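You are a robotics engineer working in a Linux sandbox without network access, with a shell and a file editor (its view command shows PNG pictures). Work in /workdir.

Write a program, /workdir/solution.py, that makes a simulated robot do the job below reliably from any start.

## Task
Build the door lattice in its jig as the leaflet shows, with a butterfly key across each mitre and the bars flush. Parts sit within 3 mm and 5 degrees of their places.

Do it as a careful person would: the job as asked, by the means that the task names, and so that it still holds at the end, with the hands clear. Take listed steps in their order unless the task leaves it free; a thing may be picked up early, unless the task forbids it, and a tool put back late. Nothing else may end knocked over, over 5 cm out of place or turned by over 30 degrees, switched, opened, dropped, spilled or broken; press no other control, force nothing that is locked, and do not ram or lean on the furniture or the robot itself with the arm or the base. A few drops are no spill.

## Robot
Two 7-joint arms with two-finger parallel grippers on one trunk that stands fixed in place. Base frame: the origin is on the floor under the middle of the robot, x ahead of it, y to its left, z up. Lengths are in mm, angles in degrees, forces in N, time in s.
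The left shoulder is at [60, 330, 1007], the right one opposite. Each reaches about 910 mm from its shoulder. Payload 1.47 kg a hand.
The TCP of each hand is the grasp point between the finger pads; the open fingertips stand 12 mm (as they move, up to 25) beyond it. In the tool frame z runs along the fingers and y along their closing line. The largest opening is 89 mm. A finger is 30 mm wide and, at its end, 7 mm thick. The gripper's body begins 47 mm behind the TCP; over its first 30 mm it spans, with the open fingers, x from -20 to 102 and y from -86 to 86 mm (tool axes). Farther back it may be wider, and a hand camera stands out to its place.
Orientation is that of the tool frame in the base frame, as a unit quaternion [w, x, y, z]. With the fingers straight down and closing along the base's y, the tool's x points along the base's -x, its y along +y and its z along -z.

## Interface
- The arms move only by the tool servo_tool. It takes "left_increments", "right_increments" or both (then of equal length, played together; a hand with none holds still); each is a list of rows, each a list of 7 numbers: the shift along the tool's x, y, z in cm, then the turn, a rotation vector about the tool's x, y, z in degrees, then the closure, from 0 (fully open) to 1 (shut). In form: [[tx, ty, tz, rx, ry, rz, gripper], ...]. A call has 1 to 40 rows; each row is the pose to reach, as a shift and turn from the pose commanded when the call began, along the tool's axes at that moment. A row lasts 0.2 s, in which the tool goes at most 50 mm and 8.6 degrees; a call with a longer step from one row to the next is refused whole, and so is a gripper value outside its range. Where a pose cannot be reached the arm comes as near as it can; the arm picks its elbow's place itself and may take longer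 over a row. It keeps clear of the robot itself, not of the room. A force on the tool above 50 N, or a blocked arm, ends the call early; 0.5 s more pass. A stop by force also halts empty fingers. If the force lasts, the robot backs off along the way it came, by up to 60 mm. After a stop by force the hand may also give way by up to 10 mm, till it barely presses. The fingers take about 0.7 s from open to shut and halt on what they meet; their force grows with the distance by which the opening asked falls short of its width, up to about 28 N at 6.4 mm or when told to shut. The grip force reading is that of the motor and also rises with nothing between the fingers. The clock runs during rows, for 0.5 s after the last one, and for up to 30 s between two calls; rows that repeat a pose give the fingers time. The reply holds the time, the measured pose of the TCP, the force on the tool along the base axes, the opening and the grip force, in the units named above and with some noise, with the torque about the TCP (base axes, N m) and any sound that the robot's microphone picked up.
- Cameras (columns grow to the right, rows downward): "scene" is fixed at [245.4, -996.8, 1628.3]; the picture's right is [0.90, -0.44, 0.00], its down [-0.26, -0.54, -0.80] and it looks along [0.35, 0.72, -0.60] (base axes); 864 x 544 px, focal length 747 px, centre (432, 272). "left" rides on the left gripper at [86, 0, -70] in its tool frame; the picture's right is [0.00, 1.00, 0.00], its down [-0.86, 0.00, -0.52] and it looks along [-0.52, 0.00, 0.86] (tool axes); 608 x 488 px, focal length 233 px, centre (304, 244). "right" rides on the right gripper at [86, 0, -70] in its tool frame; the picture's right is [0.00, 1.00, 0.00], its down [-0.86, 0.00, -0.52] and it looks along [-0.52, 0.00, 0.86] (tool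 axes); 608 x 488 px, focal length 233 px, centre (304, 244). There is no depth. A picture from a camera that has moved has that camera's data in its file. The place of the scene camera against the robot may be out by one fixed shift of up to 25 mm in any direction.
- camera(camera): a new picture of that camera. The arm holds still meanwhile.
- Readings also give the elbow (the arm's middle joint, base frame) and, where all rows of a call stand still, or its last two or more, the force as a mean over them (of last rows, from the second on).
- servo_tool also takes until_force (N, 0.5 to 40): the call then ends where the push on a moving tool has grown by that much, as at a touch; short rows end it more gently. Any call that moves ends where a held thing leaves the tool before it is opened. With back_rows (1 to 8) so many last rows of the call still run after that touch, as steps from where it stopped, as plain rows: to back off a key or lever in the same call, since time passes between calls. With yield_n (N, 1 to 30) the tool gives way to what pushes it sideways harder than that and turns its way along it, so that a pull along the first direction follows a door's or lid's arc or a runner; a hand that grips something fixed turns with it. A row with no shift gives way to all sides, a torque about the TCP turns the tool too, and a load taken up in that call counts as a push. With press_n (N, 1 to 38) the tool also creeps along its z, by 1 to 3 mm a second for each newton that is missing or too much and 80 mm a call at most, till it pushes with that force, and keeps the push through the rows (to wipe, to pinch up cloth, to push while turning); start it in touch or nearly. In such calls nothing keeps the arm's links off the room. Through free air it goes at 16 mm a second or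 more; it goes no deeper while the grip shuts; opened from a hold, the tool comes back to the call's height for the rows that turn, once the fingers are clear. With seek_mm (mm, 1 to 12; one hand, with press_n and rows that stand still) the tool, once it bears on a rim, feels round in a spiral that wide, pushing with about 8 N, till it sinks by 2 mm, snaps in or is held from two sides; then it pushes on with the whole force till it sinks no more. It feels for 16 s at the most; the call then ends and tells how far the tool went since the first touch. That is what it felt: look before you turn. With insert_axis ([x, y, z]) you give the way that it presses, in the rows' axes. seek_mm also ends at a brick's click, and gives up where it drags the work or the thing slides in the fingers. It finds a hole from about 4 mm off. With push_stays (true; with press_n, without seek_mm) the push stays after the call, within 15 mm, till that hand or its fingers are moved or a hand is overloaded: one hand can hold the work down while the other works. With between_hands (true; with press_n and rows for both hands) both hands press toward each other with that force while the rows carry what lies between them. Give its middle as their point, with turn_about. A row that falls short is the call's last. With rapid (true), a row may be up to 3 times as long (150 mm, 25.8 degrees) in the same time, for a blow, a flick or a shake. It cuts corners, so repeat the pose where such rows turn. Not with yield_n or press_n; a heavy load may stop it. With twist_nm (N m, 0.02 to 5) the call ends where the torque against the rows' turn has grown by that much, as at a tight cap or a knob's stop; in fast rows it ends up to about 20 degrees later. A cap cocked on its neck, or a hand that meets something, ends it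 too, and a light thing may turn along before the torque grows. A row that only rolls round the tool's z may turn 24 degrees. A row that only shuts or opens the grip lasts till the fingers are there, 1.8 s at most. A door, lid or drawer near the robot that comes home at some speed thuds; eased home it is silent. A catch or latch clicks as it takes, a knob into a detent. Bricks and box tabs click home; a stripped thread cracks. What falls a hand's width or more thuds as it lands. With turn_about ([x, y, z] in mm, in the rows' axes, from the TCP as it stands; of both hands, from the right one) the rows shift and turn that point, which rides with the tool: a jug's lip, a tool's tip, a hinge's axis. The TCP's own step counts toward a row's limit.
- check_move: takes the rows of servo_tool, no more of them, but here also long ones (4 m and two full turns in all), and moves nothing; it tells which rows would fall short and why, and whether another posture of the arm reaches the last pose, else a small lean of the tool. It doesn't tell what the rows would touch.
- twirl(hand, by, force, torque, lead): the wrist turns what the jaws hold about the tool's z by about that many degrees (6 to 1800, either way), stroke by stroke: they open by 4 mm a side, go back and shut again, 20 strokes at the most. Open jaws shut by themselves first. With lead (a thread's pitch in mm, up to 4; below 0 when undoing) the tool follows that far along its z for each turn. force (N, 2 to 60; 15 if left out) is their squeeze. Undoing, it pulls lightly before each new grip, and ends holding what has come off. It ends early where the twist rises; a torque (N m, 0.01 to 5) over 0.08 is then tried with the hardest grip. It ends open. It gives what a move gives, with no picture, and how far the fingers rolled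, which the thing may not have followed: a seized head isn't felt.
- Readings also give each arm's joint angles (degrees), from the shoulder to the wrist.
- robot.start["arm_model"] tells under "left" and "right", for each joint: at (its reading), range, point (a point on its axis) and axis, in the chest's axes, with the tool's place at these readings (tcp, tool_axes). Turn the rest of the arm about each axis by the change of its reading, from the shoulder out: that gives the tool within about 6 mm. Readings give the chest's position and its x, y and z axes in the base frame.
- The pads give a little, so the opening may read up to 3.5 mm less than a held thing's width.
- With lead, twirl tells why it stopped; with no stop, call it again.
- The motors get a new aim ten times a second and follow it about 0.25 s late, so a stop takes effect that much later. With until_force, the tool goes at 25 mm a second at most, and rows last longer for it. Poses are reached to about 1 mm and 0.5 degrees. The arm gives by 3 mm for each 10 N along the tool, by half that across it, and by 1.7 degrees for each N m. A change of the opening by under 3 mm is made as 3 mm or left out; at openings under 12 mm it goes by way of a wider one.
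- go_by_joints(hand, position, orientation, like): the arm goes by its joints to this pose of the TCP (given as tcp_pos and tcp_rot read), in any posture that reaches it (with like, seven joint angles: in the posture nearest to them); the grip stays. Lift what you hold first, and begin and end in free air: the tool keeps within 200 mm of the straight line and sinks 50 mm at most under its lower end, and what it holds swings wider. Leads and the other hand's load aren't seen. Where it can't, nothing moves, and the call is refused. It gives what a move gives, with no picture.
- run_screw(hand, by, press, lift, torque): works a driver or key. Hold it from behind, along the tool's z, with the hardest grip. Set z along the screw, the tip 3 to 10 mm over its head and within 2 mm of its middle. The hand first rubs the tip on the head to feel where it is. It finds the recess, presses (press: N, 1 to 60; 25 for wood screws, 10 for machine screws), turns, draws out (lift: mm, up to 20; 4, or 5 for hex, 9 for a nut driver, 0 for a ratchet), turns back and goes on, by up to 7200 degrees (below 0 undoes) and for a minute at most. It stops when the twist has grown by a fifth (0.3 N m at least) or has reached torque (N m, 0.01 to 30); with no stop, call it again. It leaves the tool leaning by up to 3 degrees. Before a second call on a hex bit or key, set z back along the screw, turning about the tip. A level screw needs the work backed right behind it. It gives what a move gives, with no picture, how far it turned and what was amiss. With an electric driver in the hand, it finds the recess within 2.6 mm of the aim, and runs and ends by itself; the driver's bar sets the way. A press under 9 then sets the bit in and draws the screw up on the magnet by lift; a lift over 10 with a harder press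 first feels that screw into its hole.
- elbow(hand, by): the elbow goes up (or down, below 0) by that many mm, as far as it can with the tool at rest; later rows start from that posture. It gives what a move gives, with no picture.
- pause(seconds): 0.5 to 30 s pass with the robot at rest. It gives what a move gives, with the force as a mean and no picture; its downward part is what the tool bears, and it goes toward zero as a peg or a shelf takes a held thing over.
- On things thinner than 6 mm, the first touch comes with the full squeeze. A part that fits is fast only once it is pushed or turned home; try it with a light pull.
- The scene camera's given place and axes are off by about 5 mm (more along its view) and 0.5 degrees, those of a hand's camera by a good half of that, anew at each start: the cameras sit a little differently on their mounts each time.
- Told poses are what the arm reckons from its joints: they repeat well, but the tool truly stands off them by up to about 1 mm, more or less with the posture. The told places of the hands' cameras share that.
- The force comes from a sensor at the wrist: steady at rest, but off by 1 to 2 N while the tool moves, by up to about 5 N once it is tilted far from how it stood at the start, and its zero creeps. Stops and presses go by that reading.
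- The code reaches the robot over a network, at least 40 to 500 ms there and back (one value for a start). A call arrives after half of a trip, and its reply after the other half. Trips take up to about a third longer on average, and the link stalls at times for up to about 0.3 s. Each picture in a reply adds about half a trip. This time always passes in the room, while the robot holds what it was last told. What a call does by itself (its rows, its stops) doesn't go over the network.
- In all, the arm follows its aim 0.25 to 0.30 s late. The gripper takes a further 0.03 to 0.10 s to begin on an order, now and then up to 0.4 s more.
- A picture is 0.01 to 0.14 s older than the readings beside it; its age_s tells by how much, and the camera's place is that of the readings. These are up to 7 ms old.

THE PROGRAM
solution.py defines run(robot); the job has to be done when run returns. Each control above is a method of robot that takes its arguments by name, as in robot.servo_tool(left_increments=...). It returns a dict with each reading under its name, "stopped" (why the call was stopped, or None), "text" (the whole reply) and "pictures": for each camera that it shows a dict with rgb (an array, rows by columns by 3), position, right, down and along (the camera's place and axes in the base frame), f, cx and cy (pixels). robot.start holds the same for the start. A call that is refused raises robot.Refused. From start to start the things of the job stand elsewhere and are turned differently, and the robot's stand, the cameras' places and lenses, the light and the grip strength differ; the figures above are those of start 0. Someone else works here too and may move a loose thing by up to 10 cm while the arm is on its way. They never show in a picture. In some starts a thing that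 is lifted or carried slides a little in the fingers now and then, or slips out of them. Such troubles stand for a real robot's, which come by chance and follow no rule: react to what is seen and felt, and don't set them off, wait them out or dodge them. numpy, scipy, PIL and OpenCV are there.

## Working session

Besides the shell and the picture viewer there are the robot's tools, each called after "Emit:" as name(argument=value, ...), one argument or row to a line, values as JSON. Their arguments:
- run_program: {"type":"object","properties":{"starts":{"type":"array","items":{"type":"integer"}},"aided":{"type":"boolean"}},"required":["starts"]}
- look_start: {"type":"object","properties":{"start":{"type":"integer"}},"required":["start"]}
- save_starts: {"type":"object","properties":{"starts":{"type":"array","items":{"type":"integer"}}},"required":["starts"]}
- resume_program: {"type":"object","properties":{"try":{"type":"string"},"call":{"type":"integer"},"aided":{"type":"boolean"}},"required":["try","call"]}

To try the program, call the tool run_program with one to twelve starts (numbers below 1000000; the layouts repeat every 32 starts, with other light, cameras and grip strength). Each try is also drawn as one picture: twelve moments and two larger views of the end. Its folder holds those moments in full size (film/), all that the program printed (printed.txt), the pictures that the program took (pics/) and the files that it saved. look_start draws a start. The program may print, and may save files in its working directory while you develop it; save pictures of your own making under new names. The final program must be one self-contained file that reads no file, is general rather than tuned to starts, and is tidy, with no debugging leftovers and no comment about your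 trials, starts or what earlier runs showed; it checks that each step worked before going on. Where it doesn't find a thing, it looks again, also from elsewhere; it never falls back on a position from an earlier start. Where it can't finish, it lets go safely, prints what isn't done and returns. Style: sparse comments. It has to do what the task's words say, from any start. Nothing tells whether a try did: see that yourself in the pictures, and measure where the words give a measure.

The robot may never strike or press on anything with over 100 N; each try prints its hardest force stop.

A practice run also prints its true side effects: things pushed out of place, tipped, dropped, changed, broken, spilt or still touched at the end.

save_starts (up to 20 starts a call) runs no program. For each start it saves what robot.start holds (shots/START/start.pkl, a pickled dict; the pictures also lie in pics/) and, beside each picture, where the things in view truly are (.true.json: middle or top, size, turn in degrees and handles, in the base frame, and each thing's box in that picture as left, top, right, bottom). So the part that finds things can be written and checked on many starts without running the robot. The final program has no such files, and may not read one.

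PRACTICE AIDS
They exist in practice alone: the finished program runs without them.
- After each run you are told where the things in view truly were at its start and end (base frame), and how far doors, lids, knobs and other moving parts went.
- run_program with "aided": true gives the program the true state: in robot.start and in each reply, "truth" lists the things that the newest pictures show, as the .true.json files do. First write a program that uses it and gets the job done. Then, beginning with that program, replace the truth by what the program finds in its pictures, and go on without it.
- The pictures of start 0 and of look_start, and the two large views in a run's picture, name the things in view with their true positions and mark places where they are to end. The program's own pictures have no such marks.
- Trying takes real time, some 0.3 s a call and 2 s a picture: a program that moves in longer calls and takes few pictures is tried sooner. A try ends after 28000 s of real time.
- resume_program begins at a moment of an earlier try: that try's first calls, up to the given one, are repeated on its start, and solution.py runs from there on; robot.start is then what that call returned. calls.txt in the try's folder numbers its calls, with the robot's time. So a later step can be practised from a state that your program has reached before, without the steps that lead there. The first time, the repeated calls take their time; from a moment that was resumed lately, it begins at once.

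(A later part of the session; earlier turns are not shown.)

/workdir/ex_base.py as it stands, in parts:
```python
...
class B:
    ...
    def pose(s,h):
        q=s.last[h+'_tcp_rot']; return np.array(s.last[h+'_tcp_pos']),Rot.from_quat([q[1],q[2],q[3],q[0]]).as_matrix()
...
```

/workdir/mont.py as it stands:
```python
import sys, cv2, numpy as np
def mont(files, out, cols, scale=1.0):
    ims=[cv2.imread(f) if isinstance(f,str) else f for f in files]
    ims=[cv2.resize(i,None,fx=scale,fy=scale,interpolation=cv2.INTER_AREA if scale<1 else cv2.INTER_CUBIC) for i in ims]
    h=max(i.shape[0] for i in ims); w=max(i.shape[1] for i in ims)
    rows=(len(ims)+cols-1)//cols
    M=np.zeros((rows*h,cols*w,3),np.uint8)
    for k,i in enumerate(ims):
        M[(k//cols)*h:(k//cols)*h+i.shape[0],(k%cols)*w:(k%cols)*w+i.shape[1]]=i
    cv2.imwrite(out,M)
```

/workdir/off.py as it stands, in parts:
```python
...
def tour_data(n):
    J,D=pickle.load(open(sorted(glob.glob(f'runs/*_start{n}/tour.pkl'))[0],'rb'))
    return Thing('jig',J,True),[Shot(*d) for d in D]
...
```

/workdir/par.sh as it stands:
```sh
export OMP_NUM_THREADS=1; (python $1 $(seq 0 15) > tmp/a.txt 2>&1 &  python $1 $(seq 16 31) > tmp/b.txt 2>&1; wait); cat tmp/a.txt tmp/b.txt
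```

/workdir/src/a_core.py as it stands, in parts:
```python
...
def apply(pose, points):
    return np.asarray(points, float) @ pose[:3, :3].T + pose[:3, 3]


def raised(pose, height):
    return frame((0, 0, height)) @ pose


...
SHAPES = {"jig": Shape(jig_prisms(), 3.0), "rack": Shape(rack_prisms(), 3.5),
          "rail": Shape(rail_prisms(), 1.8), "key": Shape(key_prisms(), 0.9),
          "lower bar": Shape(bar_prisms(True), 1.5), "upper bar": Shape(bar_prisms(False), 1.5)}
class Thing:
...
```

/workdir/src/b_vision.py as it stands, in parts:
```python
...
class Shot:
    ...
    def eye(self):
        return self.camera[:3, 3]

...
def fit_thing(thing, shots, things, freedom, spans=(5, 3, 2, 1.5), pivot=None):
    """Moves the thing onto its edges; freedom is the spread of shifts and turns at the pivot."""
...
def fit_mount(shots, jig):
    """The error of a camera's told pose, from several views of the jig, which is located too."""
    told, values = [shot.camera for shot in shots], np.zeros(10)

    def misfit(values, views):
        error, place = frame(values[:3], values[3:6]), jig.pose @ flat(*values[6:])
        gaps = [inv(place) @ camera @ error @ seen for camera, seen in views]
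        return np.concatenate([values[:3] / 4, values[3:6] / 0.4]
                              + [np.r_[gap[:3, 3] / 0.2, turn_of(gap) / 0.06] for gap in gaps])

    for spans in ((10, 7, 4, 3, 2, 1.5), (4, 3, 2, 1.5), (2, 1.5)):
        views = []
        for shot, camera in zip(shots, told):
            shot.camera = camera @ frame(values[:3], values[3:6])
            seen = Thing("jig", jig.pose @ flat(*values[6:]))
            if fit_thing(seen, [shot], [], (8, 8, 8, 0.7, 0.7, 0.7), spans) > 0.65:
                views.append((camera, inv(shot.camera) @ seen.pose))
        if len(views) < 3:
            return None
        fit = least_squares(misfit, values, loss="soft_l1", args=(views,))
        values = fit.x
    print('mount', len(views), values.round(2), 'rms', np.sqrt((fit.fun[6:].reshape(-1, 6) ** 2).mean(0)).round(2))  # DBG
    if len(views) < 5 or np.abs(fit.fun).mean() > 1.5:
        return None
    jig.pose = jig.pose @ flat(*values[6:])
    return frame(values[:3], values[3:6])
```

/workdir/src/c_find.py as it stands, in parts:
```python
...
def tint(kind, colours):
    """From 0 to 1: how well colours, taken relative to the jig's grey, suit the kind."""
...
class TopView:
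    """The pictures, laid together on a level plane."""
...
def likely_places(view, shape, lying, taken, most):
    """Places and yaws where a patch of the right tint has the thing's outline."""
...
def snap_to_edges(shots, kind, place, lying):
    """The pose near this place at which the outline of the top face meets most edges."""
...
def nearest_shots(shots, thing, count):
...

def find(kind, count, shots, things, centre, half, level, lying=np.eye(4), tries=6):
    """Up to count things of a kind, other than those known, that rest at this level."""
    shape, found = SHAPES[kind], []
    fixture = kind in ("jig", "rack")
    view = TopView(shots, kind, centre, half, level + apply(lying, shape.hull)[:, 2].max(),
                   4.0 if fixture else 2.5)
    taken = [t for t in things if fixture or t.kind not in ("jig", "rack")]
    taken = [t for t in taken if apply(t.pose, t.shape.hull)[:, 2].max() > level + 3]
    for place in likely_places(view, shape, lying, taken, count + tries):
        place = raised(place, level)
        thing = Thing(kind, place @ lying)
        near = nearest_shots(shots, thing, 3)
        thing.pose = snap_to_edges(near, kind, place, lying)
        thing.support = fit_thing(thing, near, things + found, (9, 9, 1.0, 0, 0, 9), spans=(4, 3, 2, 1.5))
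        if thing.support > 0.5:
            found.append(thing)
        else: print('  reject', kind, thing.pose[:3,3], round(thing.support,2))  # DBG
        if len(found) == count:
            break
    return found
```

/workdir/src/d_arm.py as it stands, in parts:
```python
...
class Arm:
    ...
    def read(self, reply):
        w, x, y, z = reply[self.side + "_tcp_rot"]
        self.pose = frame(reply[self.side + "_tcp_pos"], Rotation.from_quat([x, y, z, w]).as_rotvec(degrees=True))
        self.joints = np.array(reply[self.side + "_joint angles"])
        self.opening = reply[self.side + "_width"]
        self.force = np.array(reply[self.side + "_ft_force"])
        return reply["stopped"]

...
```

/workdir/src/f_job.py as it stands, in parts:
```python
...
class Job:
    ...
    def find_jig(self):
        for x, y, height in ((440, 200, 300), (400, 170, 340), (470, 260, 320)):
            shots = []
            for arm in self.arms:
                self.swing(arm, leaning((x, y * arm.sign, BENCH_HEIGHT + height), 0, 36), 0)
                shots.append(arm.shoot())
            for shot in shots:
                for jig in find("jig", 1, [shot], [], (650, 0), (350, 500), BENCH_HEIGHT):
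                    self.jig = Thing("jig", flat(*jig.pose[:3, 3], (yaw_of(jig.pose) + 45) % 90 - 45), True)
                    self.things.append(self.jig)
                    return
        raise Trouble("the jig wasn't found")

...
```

```bash
cd /workdir && sed -i 's/np.abs(fit.fun).mean() > 1.5/np.abs(fit.fun).mean() > 3/' src/b_vision.py && python - <<'EOF'
s=open('/workdir/src/c_find.py').read()
a=s.index('def find(')
s=s[:a]+'''def find(kinds, count, shots, things, centre, half, level, lying=np.eye(4), tries=6):
    """Up to count things of like kinds, other than those known, that rest at this level."""
    shape, found = SHAPES[kinds[0]], []
    fixture = kinds[0] in ("jig", "rack")
    view = TopView(shots, kinds[0], centre, half, level + apply(lying, shape.hull)[:, 2].max(),
                   4.0 if fixture else 2.5)
    taken = [t for t in things if fixture or t.kind not in ("jig", "rack")]
    taken = [t for t in taken if apply(t.pose, t.shape.hull)[:, 2].max() > level + 3]
    for place in likely_places(view, shape, lying, taken, count + tries):
        place = raised(place, level)
        near = nearest_shots(shots, Thing(kinds[0], place @ lying), 3)
        options = [Thing(kind, snap_to_edges(near, kind, place, lying)) for kind in kinds]
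        shares = [fit_thing(t, near, things + found, (9, 9, 1.0, 0, 0, 9), (4, 3, 2, 1.5)) for t in options]
        if max(shares) > 0.5:
            found.append(options[np.argmax(shares)])
            found[-1].support = np.round(shares, 2)  # DBG
        else: print('  reject', kinds, place[:3,3], np.round(shares,2))  # DBG
        if len(found) == count:
            break
    return found
'''
open('/workdir/src/c_find.py','w').write(s)
s=open('/workdir/src/f_job.py').read()
s=s.replace('find("jig", 1,','find(["jig"], 1,')
open('/workdir/src/f_job.py','w').write(s)
EOF
cat > t1.py <<'EOF'
from off import *
BARS=['lower bar','upper bar']
def scene(n):
    jig,S=tour_data(n); t=time.time(); J=jig.pose[:2,3]; z=jig.pose[2,3]; jig.support=1
    T=[jig]
    T+=find(['rack'],1,S,T,J+(0,-300),(300,300),z)
    T+=find(['rail'],4,S,T,J+(40,0),(330,600),z)
    T+=find(BARS,8,S,T,T[1].pose[:2,3],(115,130),z+5,tries=0)
    if len(T)<14: T+=find(BARS,14-len(T),S,T,J+(40,0),(330,600),z)
    T+=find(['key'],4,S,T,J+(40,0),(330,600),z)
    return S,T,time.time()-t
if __name__=='__main__':
  for n in map(int,sys.argv[1:]):
    S,T,t=scene(n); pickle.dump([(t.kind,t.pose) for t in T],open(f'tmp/scene{n}.pkl','wb'))
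    print(n,f'{t:.1f}s',len(T),' '.join(f'{j.kind[:3]}{j.support}' for j in T[1:]))
EOF
sh par.sh t1.py
```

```text
  reject ['lower bar', 'upper bar'] [ 853.79 -335.79  746.  ] [0.04 0.14]
0 5.8s 18 rac[0.7] rai[0.97] rai[0.99] rai[0.97] rai[0.93] upp[0.44 0.93] upp[0.38 0.76] upp[0.39 0.67] upp[0.54 0.79] low[0.84 0.54] low[0.74 0.46] low[0.84 0.52] upp[0.65 0.7 ] key[0.88] key[1.] key[0.98] key[0.92]
  reject ['rail'] [817.99 457.2  739.43] [0.29]
  reject ['rail'] [765.49 249.7  739.43] [0.16]
  reject ['rail'] [780.49 412.2  739.43] [0.13]
  reject ['rail'] [725.49 332.2  739.43] [0.11]
  reject ['rail'] [840.49 419.7  739.43] [0.15]
  reject ['rail'] [685.49 419.7  739.43] [0.08]
  reject ['rail'] [732.99 239.7  739.43] [0.15]
  reject ['lower bar', 'upper bar'] [ 715.59 -194.97  744.43] [0.34 0.38]
  reject ['lower bar', 'upper bar'] [ 803.09 -289.97  744.43] [0.24 0.23]
  reject ['lower bar', 'upper bar'] [ 715.59 -387.47  744.43] [0.23 0.35]
  reject ['lower bar', 'upper bar'] [445.49 499.7  739.43] [0.08 0.06]
  reject ['lower bar', 'upper bar'] [442.99 369.7  739.43] [0.17 0.07]
  reject ['lower bar', 'upper bar'] [442.99 232.2  739.43] [0.36 0.07]
  reject ['lower bar', 'upper bar'] [385.49 529.7  739.43] [0.27 0.32]
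  reject ['lower bar', 'upper bar'] [ 805.49 -192.8   739.43] [0.2  0.16]
  reject ['lower bar', 'upper bar'] [ 590.49 -197.8   739.43] [0.34 0.12]
  reject ['lower bar', 'upper bar'] [442.99 102.2  739.43] [0.25 0.19]
  reject ['lower bar', 'upper bar'] [445.49 607.2  739.43] [0.2  0.07]
  reject ['key'] [442.99 312.2  739.43] [0.37]
  reject ['key'] [442.99 527.2  739.43] [0.27]
  reject ['key'] [442.99 429.7  739.43] [0.33]
  reject ['key'] [442.99 504.7  739.43] [0.49]
1 8.7s 16 rac[0.72] rai[0.98] rai[0.96] rai[0.99] upp[0.6  0.73] upp[0.55 0.8 ] low[0.98 0.72] low[0.87 0.68] upp[0.48 0.75] low[0.9  0.38] upp[0.36 0.71] key[0.93] key[0.93] key[0.7] key[0.59]
2 4.8s 18 rac[0.72] rai[1.] rai[0.93] rai[0.99] rai[1.] upp[0.53 0.89] upp[0.43 0.86] upp[0.49 0.86] upp[0.47 0.8 ] low[0.91 0.81] low[0.89 0.6 ] low[0.88 0.75] low[0.87 0.67] key[0.96] key[0.98] key[0.87] key[0.86]
3 4.5s 18 rac[0.7] rai[0.87] rai[0.92] rai[0.95] rai[0.88] upp[0.44 0.92] upp[0.35 0.77] upp[0.43 0.75] upp[0.56 0.94] low[0.88 0.67] low[0.94 0.55] low[0.81 0.59] low[0.92 0.6 ] key[1.] key[0.98] key[1.] key[0.64]
  reject ['rack'] [ 744.54 -274.83  739.73] [0.49]
  reject ['rack'] [ 740.54 -122.83  739.73] [0.3]
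  reject ['rack'] [ 748.54 -426.83  739.73] [0.28]
  reject ['lower bar', 'upper bar'] [ 745.54 -355.83  739.73] [0.47 0.44]
  reject ['lower bar', 'upper bar'] [ 748.04 -323.33  739.73] [0.24 0.31]
  reject ['lower bar', 'upper bar'] [ 745.54 -290.83  739.73] [0.25 0.23]
  reject ['lower bar', 'upper bar'] [ 745.54 -258.33  739.73] [0.3  0.17]
  reject ['lower bar', 'upper bar'] [ 743.04 -225.83  739.73] [0.19 0.29]
  reject ['lower bar', 'upper bar'] [ 745.54 -193.33  739.73] [0.26 0.36]
  reject ['lower bar', 'upper bar'] [495.54 529.17 739.73] [0.04 0.07]
  reject ['lower bar', 'upper bar'] [495.54 409.17 739.73] [0.09 0.  ]
  reject ['lower bar', 'upper bar'] [ 495.54 -310.83  739.73] [0.26 0.13]
  reject ['lower bar', 'upper bar'] [ 640.54 -385.83  739.73] [0.11 0.09]
  reject ['lower bar', 'upper bar'] [ 855.54 -385.83  739.73] [0.09 0.11]
  reject ['lower bar', 'upper bar'] [ 495.54 -178.33  739.73] [0.15 0.05]
  reject ['lower bar', 'upper bar'] [495.54 269.17 739.73] [0.05 0.1 ]
4 6.8s 11 rai[0.53] rai[0.58] rai[0.62] rai[0.94] upp[0.5  0.64] low[0.56 0.29] key[1.] key[0.96] key[0.97] key[0.56]
  reject ['lower bar', 'upper bar'] [ 537.93 -342.81  744.9 ] [0.14 0.1 ]
5 5.7s 18 rac[0.75] rai[0.96] rai[0.91] rai[0.9] rai[0.94] upp[0.57 0.77] upp[0.35 0.8 ] upp[0.5  0.79] upp[0.48 0.88] low[0.77 0.68] low[0.83 0.64] low[0.81 0.5 ] low[0.97 0.33] key[0.99] key[0.97] key[0.86] key[0.98]
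6 4.5s 18 rac[0.71] rai[0.99] rai[0.65] rai[0.74] rai[0.59] upp[0.44 0.7 ] upp[0.38 0.76] upp[0.19 0.73] upp[0.45 0.69] upp[0.68 0.68] low[0.73 0.56] low[0.7  0.59] low[0.81 0.65] key[0.96] key[1.] key[0.9] key[0.78]
  reject ['lower bar', 'upper bar'] [ 587.99 -343.15  745.25] [0.23 0.27]
7 5.3s 18 rac[0.74] rai[1.] rai[0.94] rai[0.95] rai[0.95] upp[0.5  0.93] upp[0.54 0.75] upp[0.4  0.64] low[0.61 0.58] low[0.81 0.67] low[0.92 0.65] low[0.84 0.7 ] low[0.89 0.79] key[0.93] key[0.91] key[0.99] key[0.99]
8 4.6s 18 rac[0.73] rai[0.91] rai[0.79] rai[0.86] rai[0.79] low[0.52 0.5 ] upp[0.57 0.81] low[0.69 0.55] low[0.71 0.48] upp[0.23 0.75] upp[0.45 0.89] low[0.72 0.52] low[0.77 0.46] key[0.83] key[0.84] key[0.55] key[0.59]
  reject ['lower bar', 'upper bar'] [ 538.21 -242.91  744.47] [0.09 0.05]
  reject ['lower bar', 'upper bar'] [ 336.07 -300.41  739.47] [0.13 0.18]
9 6.2s 18 rac[0.77] rai[0.98] rai[0.99] rai[0.98] rai[0.98] upp[0.38 0.88] upp[0.37 0.73] upp[0.35 0.64] upp[0.54 0.77] low[0.87 0.75] low[0.92 0.71] low[0.91 0.64] low[0.93 0.83] key[0.95] key[0.99] key[0.94] key[0.95]
  reject ['lower bar', 'upper bar'] [ 695.71 -273.89  744.88] [0.42 0.44]
  reject ['lower bar', 'upper bar'] [ 588.21 -271.39  744.88] [0.09 0.17]
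  reject ['lower bar', 'upper bar'] [690.73 647.52 739.88] [0.18 0.23]
  reject ['lower bar', 'upper bar'] [ 698.23 -274.98  739.88] [0.47 0.44]
  reject ['lower bar', 'upper bar'] [583.23 645.02 739.88] [0.05 0.13]
  reject ['lower bar', 'upper bar'] [ 445.73 -282.48  739.88] [0.09 0.04]
  reject ['lower bar', 'upper bar'] [ 445.73 -144.98  739.88] [0.18 0.06]
  reject ['lower bar', 'upper bar'] [445.73   0.02 739.88] [0.09 0.04]
  reject ['lower bar', 'upper bar'] [445.73 140.02 739.88] [0.26 0.11]
10 7.0s 17 rac[0.65] rai[0.76] rai[0.73] rai[0.6] rai[0.8] upp[0.52 0.69] upp[0.35 0.85] upp[0.43 0.85] upp[0.29 0.64] low[0.81 0.61] low[0.83 0.53] upp[0.73 0.85] key[0.69] key[0.96] key[0.63] key[0.79]
11 4.8s 18 rac[0.57] rai[0.92] rai[0.84] rai[0.88] rai[0.72] upp[0.31 0.75] upp[0.36 0.63] upp[0.52 0.86] upp[0.33 0.74] low[0.67 0.59] low[0.81 0.54] low[0.63 0.39] low[0.63 0.45] key[0.94] key[0.88] key[0.54] key[0.86]
12 4.5s 18 rac[0.69] rai[0.96] rai[0.88] rai[0.81] rai[0.93] upp[0.5  0.73] upp[0.45 0.62] upp[0.32 0.77] upp[0.52 0.86] low[0.89 0.55] low[0.91 0.52] low[0.75 0.54] low[0.93 0.56] key[0.71] key[0.69] key[0.8] key[0.89]
  reject ['lower bar', 'upper bar'] [ 588.54 -242.43  745.27] [0.12 0.15]
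13 5.6s 18 rac[0.73] rai[0.98] rai[0.87] rai[0.9] rai[0.88] upp[0.52 1.  ] upp[0.41 1.  ] upp[0.55 0.91] upp[0.52 0.93] low[0.91 0.75] low[0.92 0.62] low[0.92 0.63] low[0.91 0.7 ] key[0.98] key[1.] key[0.97] key[0.99]
  reject ['lower bar', 'upper bar'] [ 802.67 -390.22  745.52] [0.03 0.1 ]
14 5.4s 18 rac[0.76] rai[0.98] rai[0.97] rai[0.93] rai[0.98] upp[0.55 0.92] upp[0.42 0.7 ] upp[0.43 0.8 ] upp[0.4  0.93] low[0.9  0.71] low[0.94 0.76] low[0.83 0.52] low[0.96 0.55] key[0.97] key[0.88] key[0.63] key[0.93]
  reject ['rail'] [707.93 409.32 740.06] [0.23]
  reject ['rail'] [567.93 261.82 740.06] [0.19]
  reject ['rail'] [582.93 194.32 740.06] [0.28]
  reject ['rail'] [622.93 261.82 740.06] [0.21]
  reject ['rail'] [590.43 346.82 740.06] [0.39]
  reject ['rail'] [672.93 291.82 740.06] [0.21]
  reject ['rail'] [530.43 269.32 740.06] [0.18]
  reject ['lower bar', 'upper bar'] [ 487.51 -435.57  745.06] [0.05 0.  ]
  reject ['lower bar', 'upper bar'] [345.43 479.32 740.06] [0.25 0.27]
  reject ['lower bar', 'upper bar'] [ 285.43 -223.18  740.06] [0.18 0.19]
  reject ['lower bar', 'upper bar'] [ 345.43 -383.18  740.06] [0.24 0.17]
  reject ['lower bar', 'upper bar'] [345.43 351.82 740.06] [0.36 0.3 ]
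  reject ['lower bar', 'upper bar'] [ 285.43 -363.18  740.06] [0.18 0.16]
  reject ['lower bar', 'upper bar'] [285.43 -78.18 740.06] [0.22 0.2 ]
  reject ['lower bar', 'upper bar'] [285.43  64.32 740.06] [0.22 0.22]
15 8.2s 17 rac[0.58] rai[0.97] rai[0.95] rai[0.95] upp[0.29 0.8 ] upp[0.39 0.82] upp[0.38 0.89] upp[0.44 0.76] low[0.79 0.63] low[0.69 0.65] low[0.8  0.62] upp[0.86 0.93] key[1.] key[0.93] key[1.] key[0.72]
16 4.6s 18 rac[0.69] rai[0.62] rai[0.71] rai[0.67] rai[0.72] upp[0.48 0.64] upp[0.43 0.79] upp[0.7  0.88] upp[0.64 0.87] low[0.82 0.81] low[0.88 0.54] low[0.94 0.61] low[0.88 0.65] key[0.8] key[1.] key[0.91] key[0.89]
17 4.7s 18 rac[0.69] rai[0.85] rai[0.9] rai[0.79] rai[0.91] upp[0.38 0.9 ] upp[0.43 1.  ] upp[0.46 0.84] upp[0.51 0.84] low[0.91 0.66] low[0.96 0.68] low[0.89 0.64] low[0.86 0.62] key[1.] key[0.91] key[0.93] key[0.92]
  reject ['lower bar', 'upper bar'] [ 745.32 -291.02  744.56] [0.33 0.46]
  reject ['lower bar', 'upper bar'] [ 745.32 -163.52  744.56] [0.39 0.47]
  reject ['lower bar', 'upper bar'] [ 637.82 -353.52  744.56] [0.07 0.  ]
  reject ['lower bar', 'upper bar'] [ 745.75 -292.8   739.56] [0.1  0.46]
  reject ['lower bar', 'upper bar'] [495.75 529.7  739.56] [0.12 0.21]
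  reject ['lower bar', 'upper bar'] [495.75 399.7  739.56] [0.15 0.03]
  reject ['lower bar', 'upper bar'] [ 495.75 -170.3   739.56] [0.03 0.28]
  reject ['lower bar', 'upper bar'] [ 495.75 -307.8   739.56] [0.12 0.17]
  reject ['lower bar', 'upper bar'] [495.75 264.7  739.56] [0.29 0.33]
  reject ['lower bar', 'upper bar'] [495.75 -30.3  739.56] [0.12 0.04]
18 7.1s 17 rac[0.68] rai[0.96] rai[0.99] rai[0.97] rai[0.97] upp[0.55 0.84] upp[0.57 0.89] upp[0.53 0.77] low[0.76 0.62] low[0.62 0.39] low[0.76 0.65] low[0.54 0.26] key[0.98] key[0.89] key[0.9] key[0.99]
19 5.0s 18 rac[0.74] rai[0.98] rai[0.96] rai[0.93] rai[0.95] upp[0.33 0.89] upp[0.46 0.79] upp[0.35 0.85] upp[0.48 0.93] low[0.83 0.67] low[0.83 0.61] low[0.81 0.5 ] low[0.85 0.55] key[0.92] key[0.79] key[0.99] key[0.99]
  reject ['lower bar', 'upper bar'] [ 638.59 -242.4   745.18] [0.14 0.14]
20 5.6s 18 rac[0.76] rai[0.98] rai[0.96] rai[1.] rai[0.99] upp[0.48 0.78] upp[0.52 0.8 ] upp[0.43 0.68] upp[0.44 0.86] low[0.88 0.74] low[0.92 0.56] low[0.88 0.67] low[0.84 0.53] key[1.] key[0.69] key[0.96] key[0.91]
  reject ['lower bar', 'upper bar'] [ 695.05 -372.33  745.  ] [0.28 0.5 ]
  reject ['lower bar', 'upper bar'] [ 695.05 -404.83  745.  ] [0.13 0.14]
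  reject ['lower bar', 'upper bar'] [ 695.05 -339.83  745.  ] [0.12 0.41]
  reject ['lower bar', 'upper bar'] [ 695.05 -437.33  745.  ] [0.24 0.46]
  reject ['lower bar', 'upper bar'] [ 695.05 -244.83  745.  ] [0.42 0.32]
  reject ['lower bar', 'upper bar'] [ 695.05 -277.33  745.  ] [0.38 0.29]
  reject ['lower bar', 'upper bar'] [ 695.05 -307.33  745.  ] [0.32 0.32]
  reject ['lower bar', 'upper bar'] [ 802.55 -369.83  745.  ] [0. 0.]
  reject ['lower bar', 'upper bar'] [ 706.77 -171.8   740.  ] [0.38 0.18]
  reject ['lower bar', 'upper bar'] [ 696.77 -404.3   740.  ] [0.25 0.25]
  reject ['lower bar', 'upper bar'] [ 696.77 -341.8   740.  ] [0.31 0.33]
  reject ['lower bar', 'upper bar'] [ 696.77 -371.8   740.  ] [0.37 0.23]
  reject ['lower bar', 'upper bar'] [ 694.27 -244.3   740.  ] [0.24 0.33]
  reject ['lower bar', 'upper bar'] [ 696.77 -276.8   740.  ] [0.29 0.15]
  reject ['lower bar', 'upper bar'] [444.27 480.7  740.  ] [0.07 0.11]
  reject ['lower bar', 'upper bar'] [ 696.77 -309.3   740.  ] [0.38 0.26]
  reject ['lower bar', 'upper bar'] [444.27 358.2  740.  ] [0.19 0.28]
  reject ['lower bar', 'upper bar'] [444.27 225.7  740.  ] [0.24 0.15]
  reject ['lower bar', 'upper bar'] [ 444.27 -369.3   740.  ] [0.29 0.1 ]
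  reject ['lower bar', 'upper bar'] [444.27  68.2  740.  ] [0.21 0.17]
  reject ['lower bar', 'upper bar'] [444.27 -74.3  740.  ] [0.38 0.1 ]
  reject ['key'] [469.27 -41.8  740.  ] [0.38]
  reject ['key'] [ 509.27 -466.8   740.  ] [0.35]
  reject ['key'] [ 541.77 -341.8   740.  ] [0.5]
  reject ['key'] [ 756.77 -174.3   740.  ] [0.43]
  reject ['key'] [ 794.27 -174.3   740.  ] [0.35]
  reject ['key'] [ 779.27 -401.8   740.  ] [0.21]
  reject ['key'] [ 741.77 -276.8   740.  ] [0.11]
  reject ['key'] [ 741.77 -306.8   740.  ] [0.13]
  reject ['key'] [ 624.27 -169.3   740.  ] [0.45]
21 9.1s 8 rac[0.54] rai[0.98] rai[0.76] rai[0.91] rai[0.95] upp[0.26 0.5 ] key[0.61]
  reject ['lower bar', 'upper bar'] [ 587.1  -336.35  744.06] [0.13 0.06]
22 5.4s 18 rac[0.74] rai[0.96] rai[0.93] rai[0.89] rai[0.96] upp[0.43 0.88] upp[0.45 0.88] upp[0.39 0.9 ] upp[0.46 0.83] low[0.98 0.5 ] low[0.88 0.79] low[0.95 0.68] upp[0.84 0.93] key[1.] key[0.99] key[0.95] key[0.95]
  reject ['rack'] [ 693.96 -224.83  736.79] [0.37]
  reject ['rack'] [689.96 -72.83 736.79] [0.32]
  reject ['rack'] [ 817.96 -228.83  736.79] [0.18]
  reject ['lower bar', 'upper bar'] [444.96 421.67 736.79] [0.07 0.03]
  reject ['lower bar', 'upper bar'] [444.96 554.17 736.79] [0.16 0.09]
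  reject ['lower bar', 'upper bar'] [ 694.96 -273.33  736.79] [0.43 0.25]
  reject ['lower bar', 'upper bar'] [ 694.96 -243.33  736.79] [0.39 0.41]
  reject ['lower bar', 'upper bar'] [ 694.96 -175.83  736.79] [0.29 0.21]
  reject ['lower bar', 'upper bar'] [ 694.96 -113.33  736.79] [0.44 0.29]
  reject ['lower bar', 'upper bar'] [ 694.96 -208.33  736.79] [0.31 0.29]
  reject ['lower bar', 'upper bar'] [444.96 136.67 736.79] [0.26 0.19]
  reject ['lower bar', 'upper bar'] [ 442.46 -280.83  736.79] [0.13 0.23]
  reject ['lower bar', 'upper bar'] [444.96 311.67 736.79] [0.19 0.24]
  reject ['lower bar', 'upper bar'] [444.96  -0.83 736.79] [0.39 0.35]
  reject ['lower bar', 'upper bar'] [ 442.46 -143.33  736.79] [0.42 0.26]
23 6.4s 12 rai[0.99] rai[0.75] rai[0.98] rai[1.] low[0.61 0.41] upp[0.15 0.53] upp[0.53 0.7 ] key[0.87] key[0.77] key[0.74] key[0.7]
  reject ['rail'] [840.68 389.86 739.52] [0.33]
  reject ['rail'] [750.68 272.36 739.52] [0.21]
  reject ['rail'] [743.18 207.36 739.52] [0.19]
  reject ['rail'] [693.18 269.86 739.52] [0.16]
  reject ['rail'] [705.68 214.86 739.52] [0.19]
  reject ['rail'] [858.18 319.86 739.52] [0.1]
  reject ['rail'] [818.18 217.36 739.52] [0.1]
  reject ['lower bar', 'upper bar'] [ 638.25 -342.44  744.52] [0.06 0.08]
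  reject ['lower bar', 'upper bar'] [678.18 547.36 739.52] [0.16 0.19]
  reject ['lower bar', 'upper bar'] [ 495.68 -400.14  739.52] [0.19 0.05]
  reject ['lower bar', 'upper bar'] [ 495.68 -252.64  739.52] [0.11 0.06]
  reject ['lower bar', 'upper bar'] [ 708.18 -172.64  739.52] [0.33 0.17]
  reject ['lower bar', 'upper bar'] [495.68 334.86 739.52] [0.14 0.16]
  reject ['lower bar', 'upper bar'] [675.68 559.86 739.52] [0.16 0.18]
  reject ['lower bar', 'upper bar'] [ 590.68 -277.64  739.52] [0.16 0.17]
24 8.9s 17 rac[0.77] rai[0.94] rai[0.93] rai[0.97] upp[0.48 0.85] upp[0.52 0.88] upp[0.44 0.93] upp[0.58 0.86] low[0.82 0.78] low[0.84 0.65] low[0.93 0.83] low[1.   0.56] key[1.] key[1.] key[1.] key[1.]
  reject ['lower bar', 'upper bar'] [ 538.11 -241.81  745.32] [0.33 0.23]
25 5.6s 18 rac[0.72] rai[0.94] rai[0.9] rai[0.97] rai[0.99] upp[0.46 0.74] upp[0.45 0.86] upp[0.45 0.88] upp[0.46 0.8 ] low[0.76 0.44] low[0.88 0.76] low[0.72 0.45] low[0.97 0.81] key[0.99] key[0.9] key[0.93] key[0.9]
  reject ['lower bar', 'upper bar'] [ 637.83 -374.69  744.86] [0.31 0.23]
  reject ['lower bar', 'upper bar'] [ 637.83 -342.19  744.86] [0.03 0.14]
  reject ['lower bar', 'upper bar'] [ 792.85 -487.59  739.86] [0.45 0.33]
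  reject ['lower bar', 'upper bar'] [495.35 379.91 739.86] [0.14 0.  ]
  reject ['lower bar', 'upper bar'] [ 495.35 -132.59  739.86] [0.26 0.26]
  reject ['lower bar', 'upper bar'] [435.35 479.91 739.86] [0.19 0.21]
  reject ['lower bar', 'upper bar'] [495.35 272.41 739.86] [0.12 0.21]
  reject ['lower bar', 'upper bar'] [ 495.35 -247.59  739.86] [0.09 0.05]
  reject ['lower bar', 'upper bar'] [495.35 487.41 739.86] [0.14 0.12]
26 7.4s 17 rac[0.55] rai[0.98] rai[0.96] rai[0.94] rai[0.82] upp[0.35 0.63] upp[0.44 0.75] upp[0.41 0.66] upp[0.33 0.8 ] low[0.7  0.55] low[0.78 0.52] low[0.9  0.83] key[0.96] key[0.9] key[1.] key[0.91]
  reject ['lower bar', 'upper bar'] [ 538.27 -386.1   745.16] [0.18 0.17]
  reject ['lower bar', 'upper bar'] [ 753.27 -386.1   745.16] [0.05 0.04]
  reject ['lower bar', 'upper bar'] [ 538.27 -353.6   745.16] [0.05 0.06]
27 5.6s 18 rac[0.8] rai[0.95] rai[0.96] rai[0.95] rai[0.96] upp[0.33 0.83] upp[0.43 0.83] upp[0.54 0.94] upp[0.64 0.8 ] low[0.79 0.67] low[0.94 0.91] low[0.92 0.91] low[0.95 0.79] key[1.] key[1.] key[0.86] key[0.95]
  reject ['lower bar', 'upper bar'] [ 638.12 -242.46  745.24] [0.12 0.16]
28 5.4s 18 rac[0.78] rai[0.96] rai[0.96] rai[0.98] rai[0.98] upp[0.48 0.94] upp[0.44 0.77] upp[0.41 1.  ] upp[0.46 0.77] low[0.86 0.65] low[0.88 0.6 ] low[0.95 0.69] upp[0.75 0.76] key[0.98] key[0.97] key[0.93] key[1.]
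  reject ['lower bar', 'upper bar'] [ 853.8  -190.52  745.4 ] [0.06 0.09]
  reject ['lower bar', 'upper bar'] [ 638.8  -193.02  745.4 ] [0.08 0.06]
29 5.8s 18 rac[0.75] rai[0.93] rai[0.73] rai[0.9] rai[0.96] upp[0.39 0.83] upp[0.46 1.  ] upp[0.44 0.88] upp[0.41 0.9 ] low[0.97 0.74] low[0.98 0.76] low[1.  0.8] low[0.87 0.67] key[1.] key[0.74] key[0.94] key[1.]
30 4.7s 18 rac[0.7] rai[0.91] rai[0.89] rai[0.97] rai[0.87] upp[0.52 0.73] upp[0.48 1.  ] upp[0.41 0.79] upp[0.62 0.77] low[0.9  0.71] low[0.85 0.59] low[0.86 0.58] low[0.91 0.53] key[0.95] key[0.9] key[1.] key[1.]
  reject ['lower bar', 'upper bar'] [ 537.82 -242.1   745.01] [0.21 0.24]
31 5.7s 18 rac[0.69] rai[0.96] rai[0.8] rai[0.97] rai[1.] upp[0.52 0.84] upp[0.35 0.79] upp[0.49 0.85] upp[0.55 0.85] low[0.88 0.55] low[0.73 0.56] low[0.8  0.53] low[0.89 0.74] key[1.] key[1.] key[0.82] key[0.89]
```

```bash
cd /workdir && cat > v3.py <<'EOF'
from off import *
ims=[]
for n in (1,15,24):
    jig,S=tour_data(n); J=jig.pose[:2,3]
    for k,h in (('rail',762),('key',757)):
        v=TopView(S,k,J+(40,0),(330,600),h,2.5); ims.append(cv2.cvtColor((v.tint[::-1,::-1]*255).astype(np.uint8),cv2.COLOR_GRAY2BGR))
    ims.append(cv2.resize(S[4].image[...,::-1].astype(np.uint8),None,fx=.54,fy=.54)); ims.append(cv2.resize(S[10].image[...,::-1].astype(np.uint8),None,fx=.54,fy=.54))
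mont(ims,'tmp/ov.png',4,1)
EOF
OMP_NUM_THREADS=1 python v3.py
```

```text
(no output)
```

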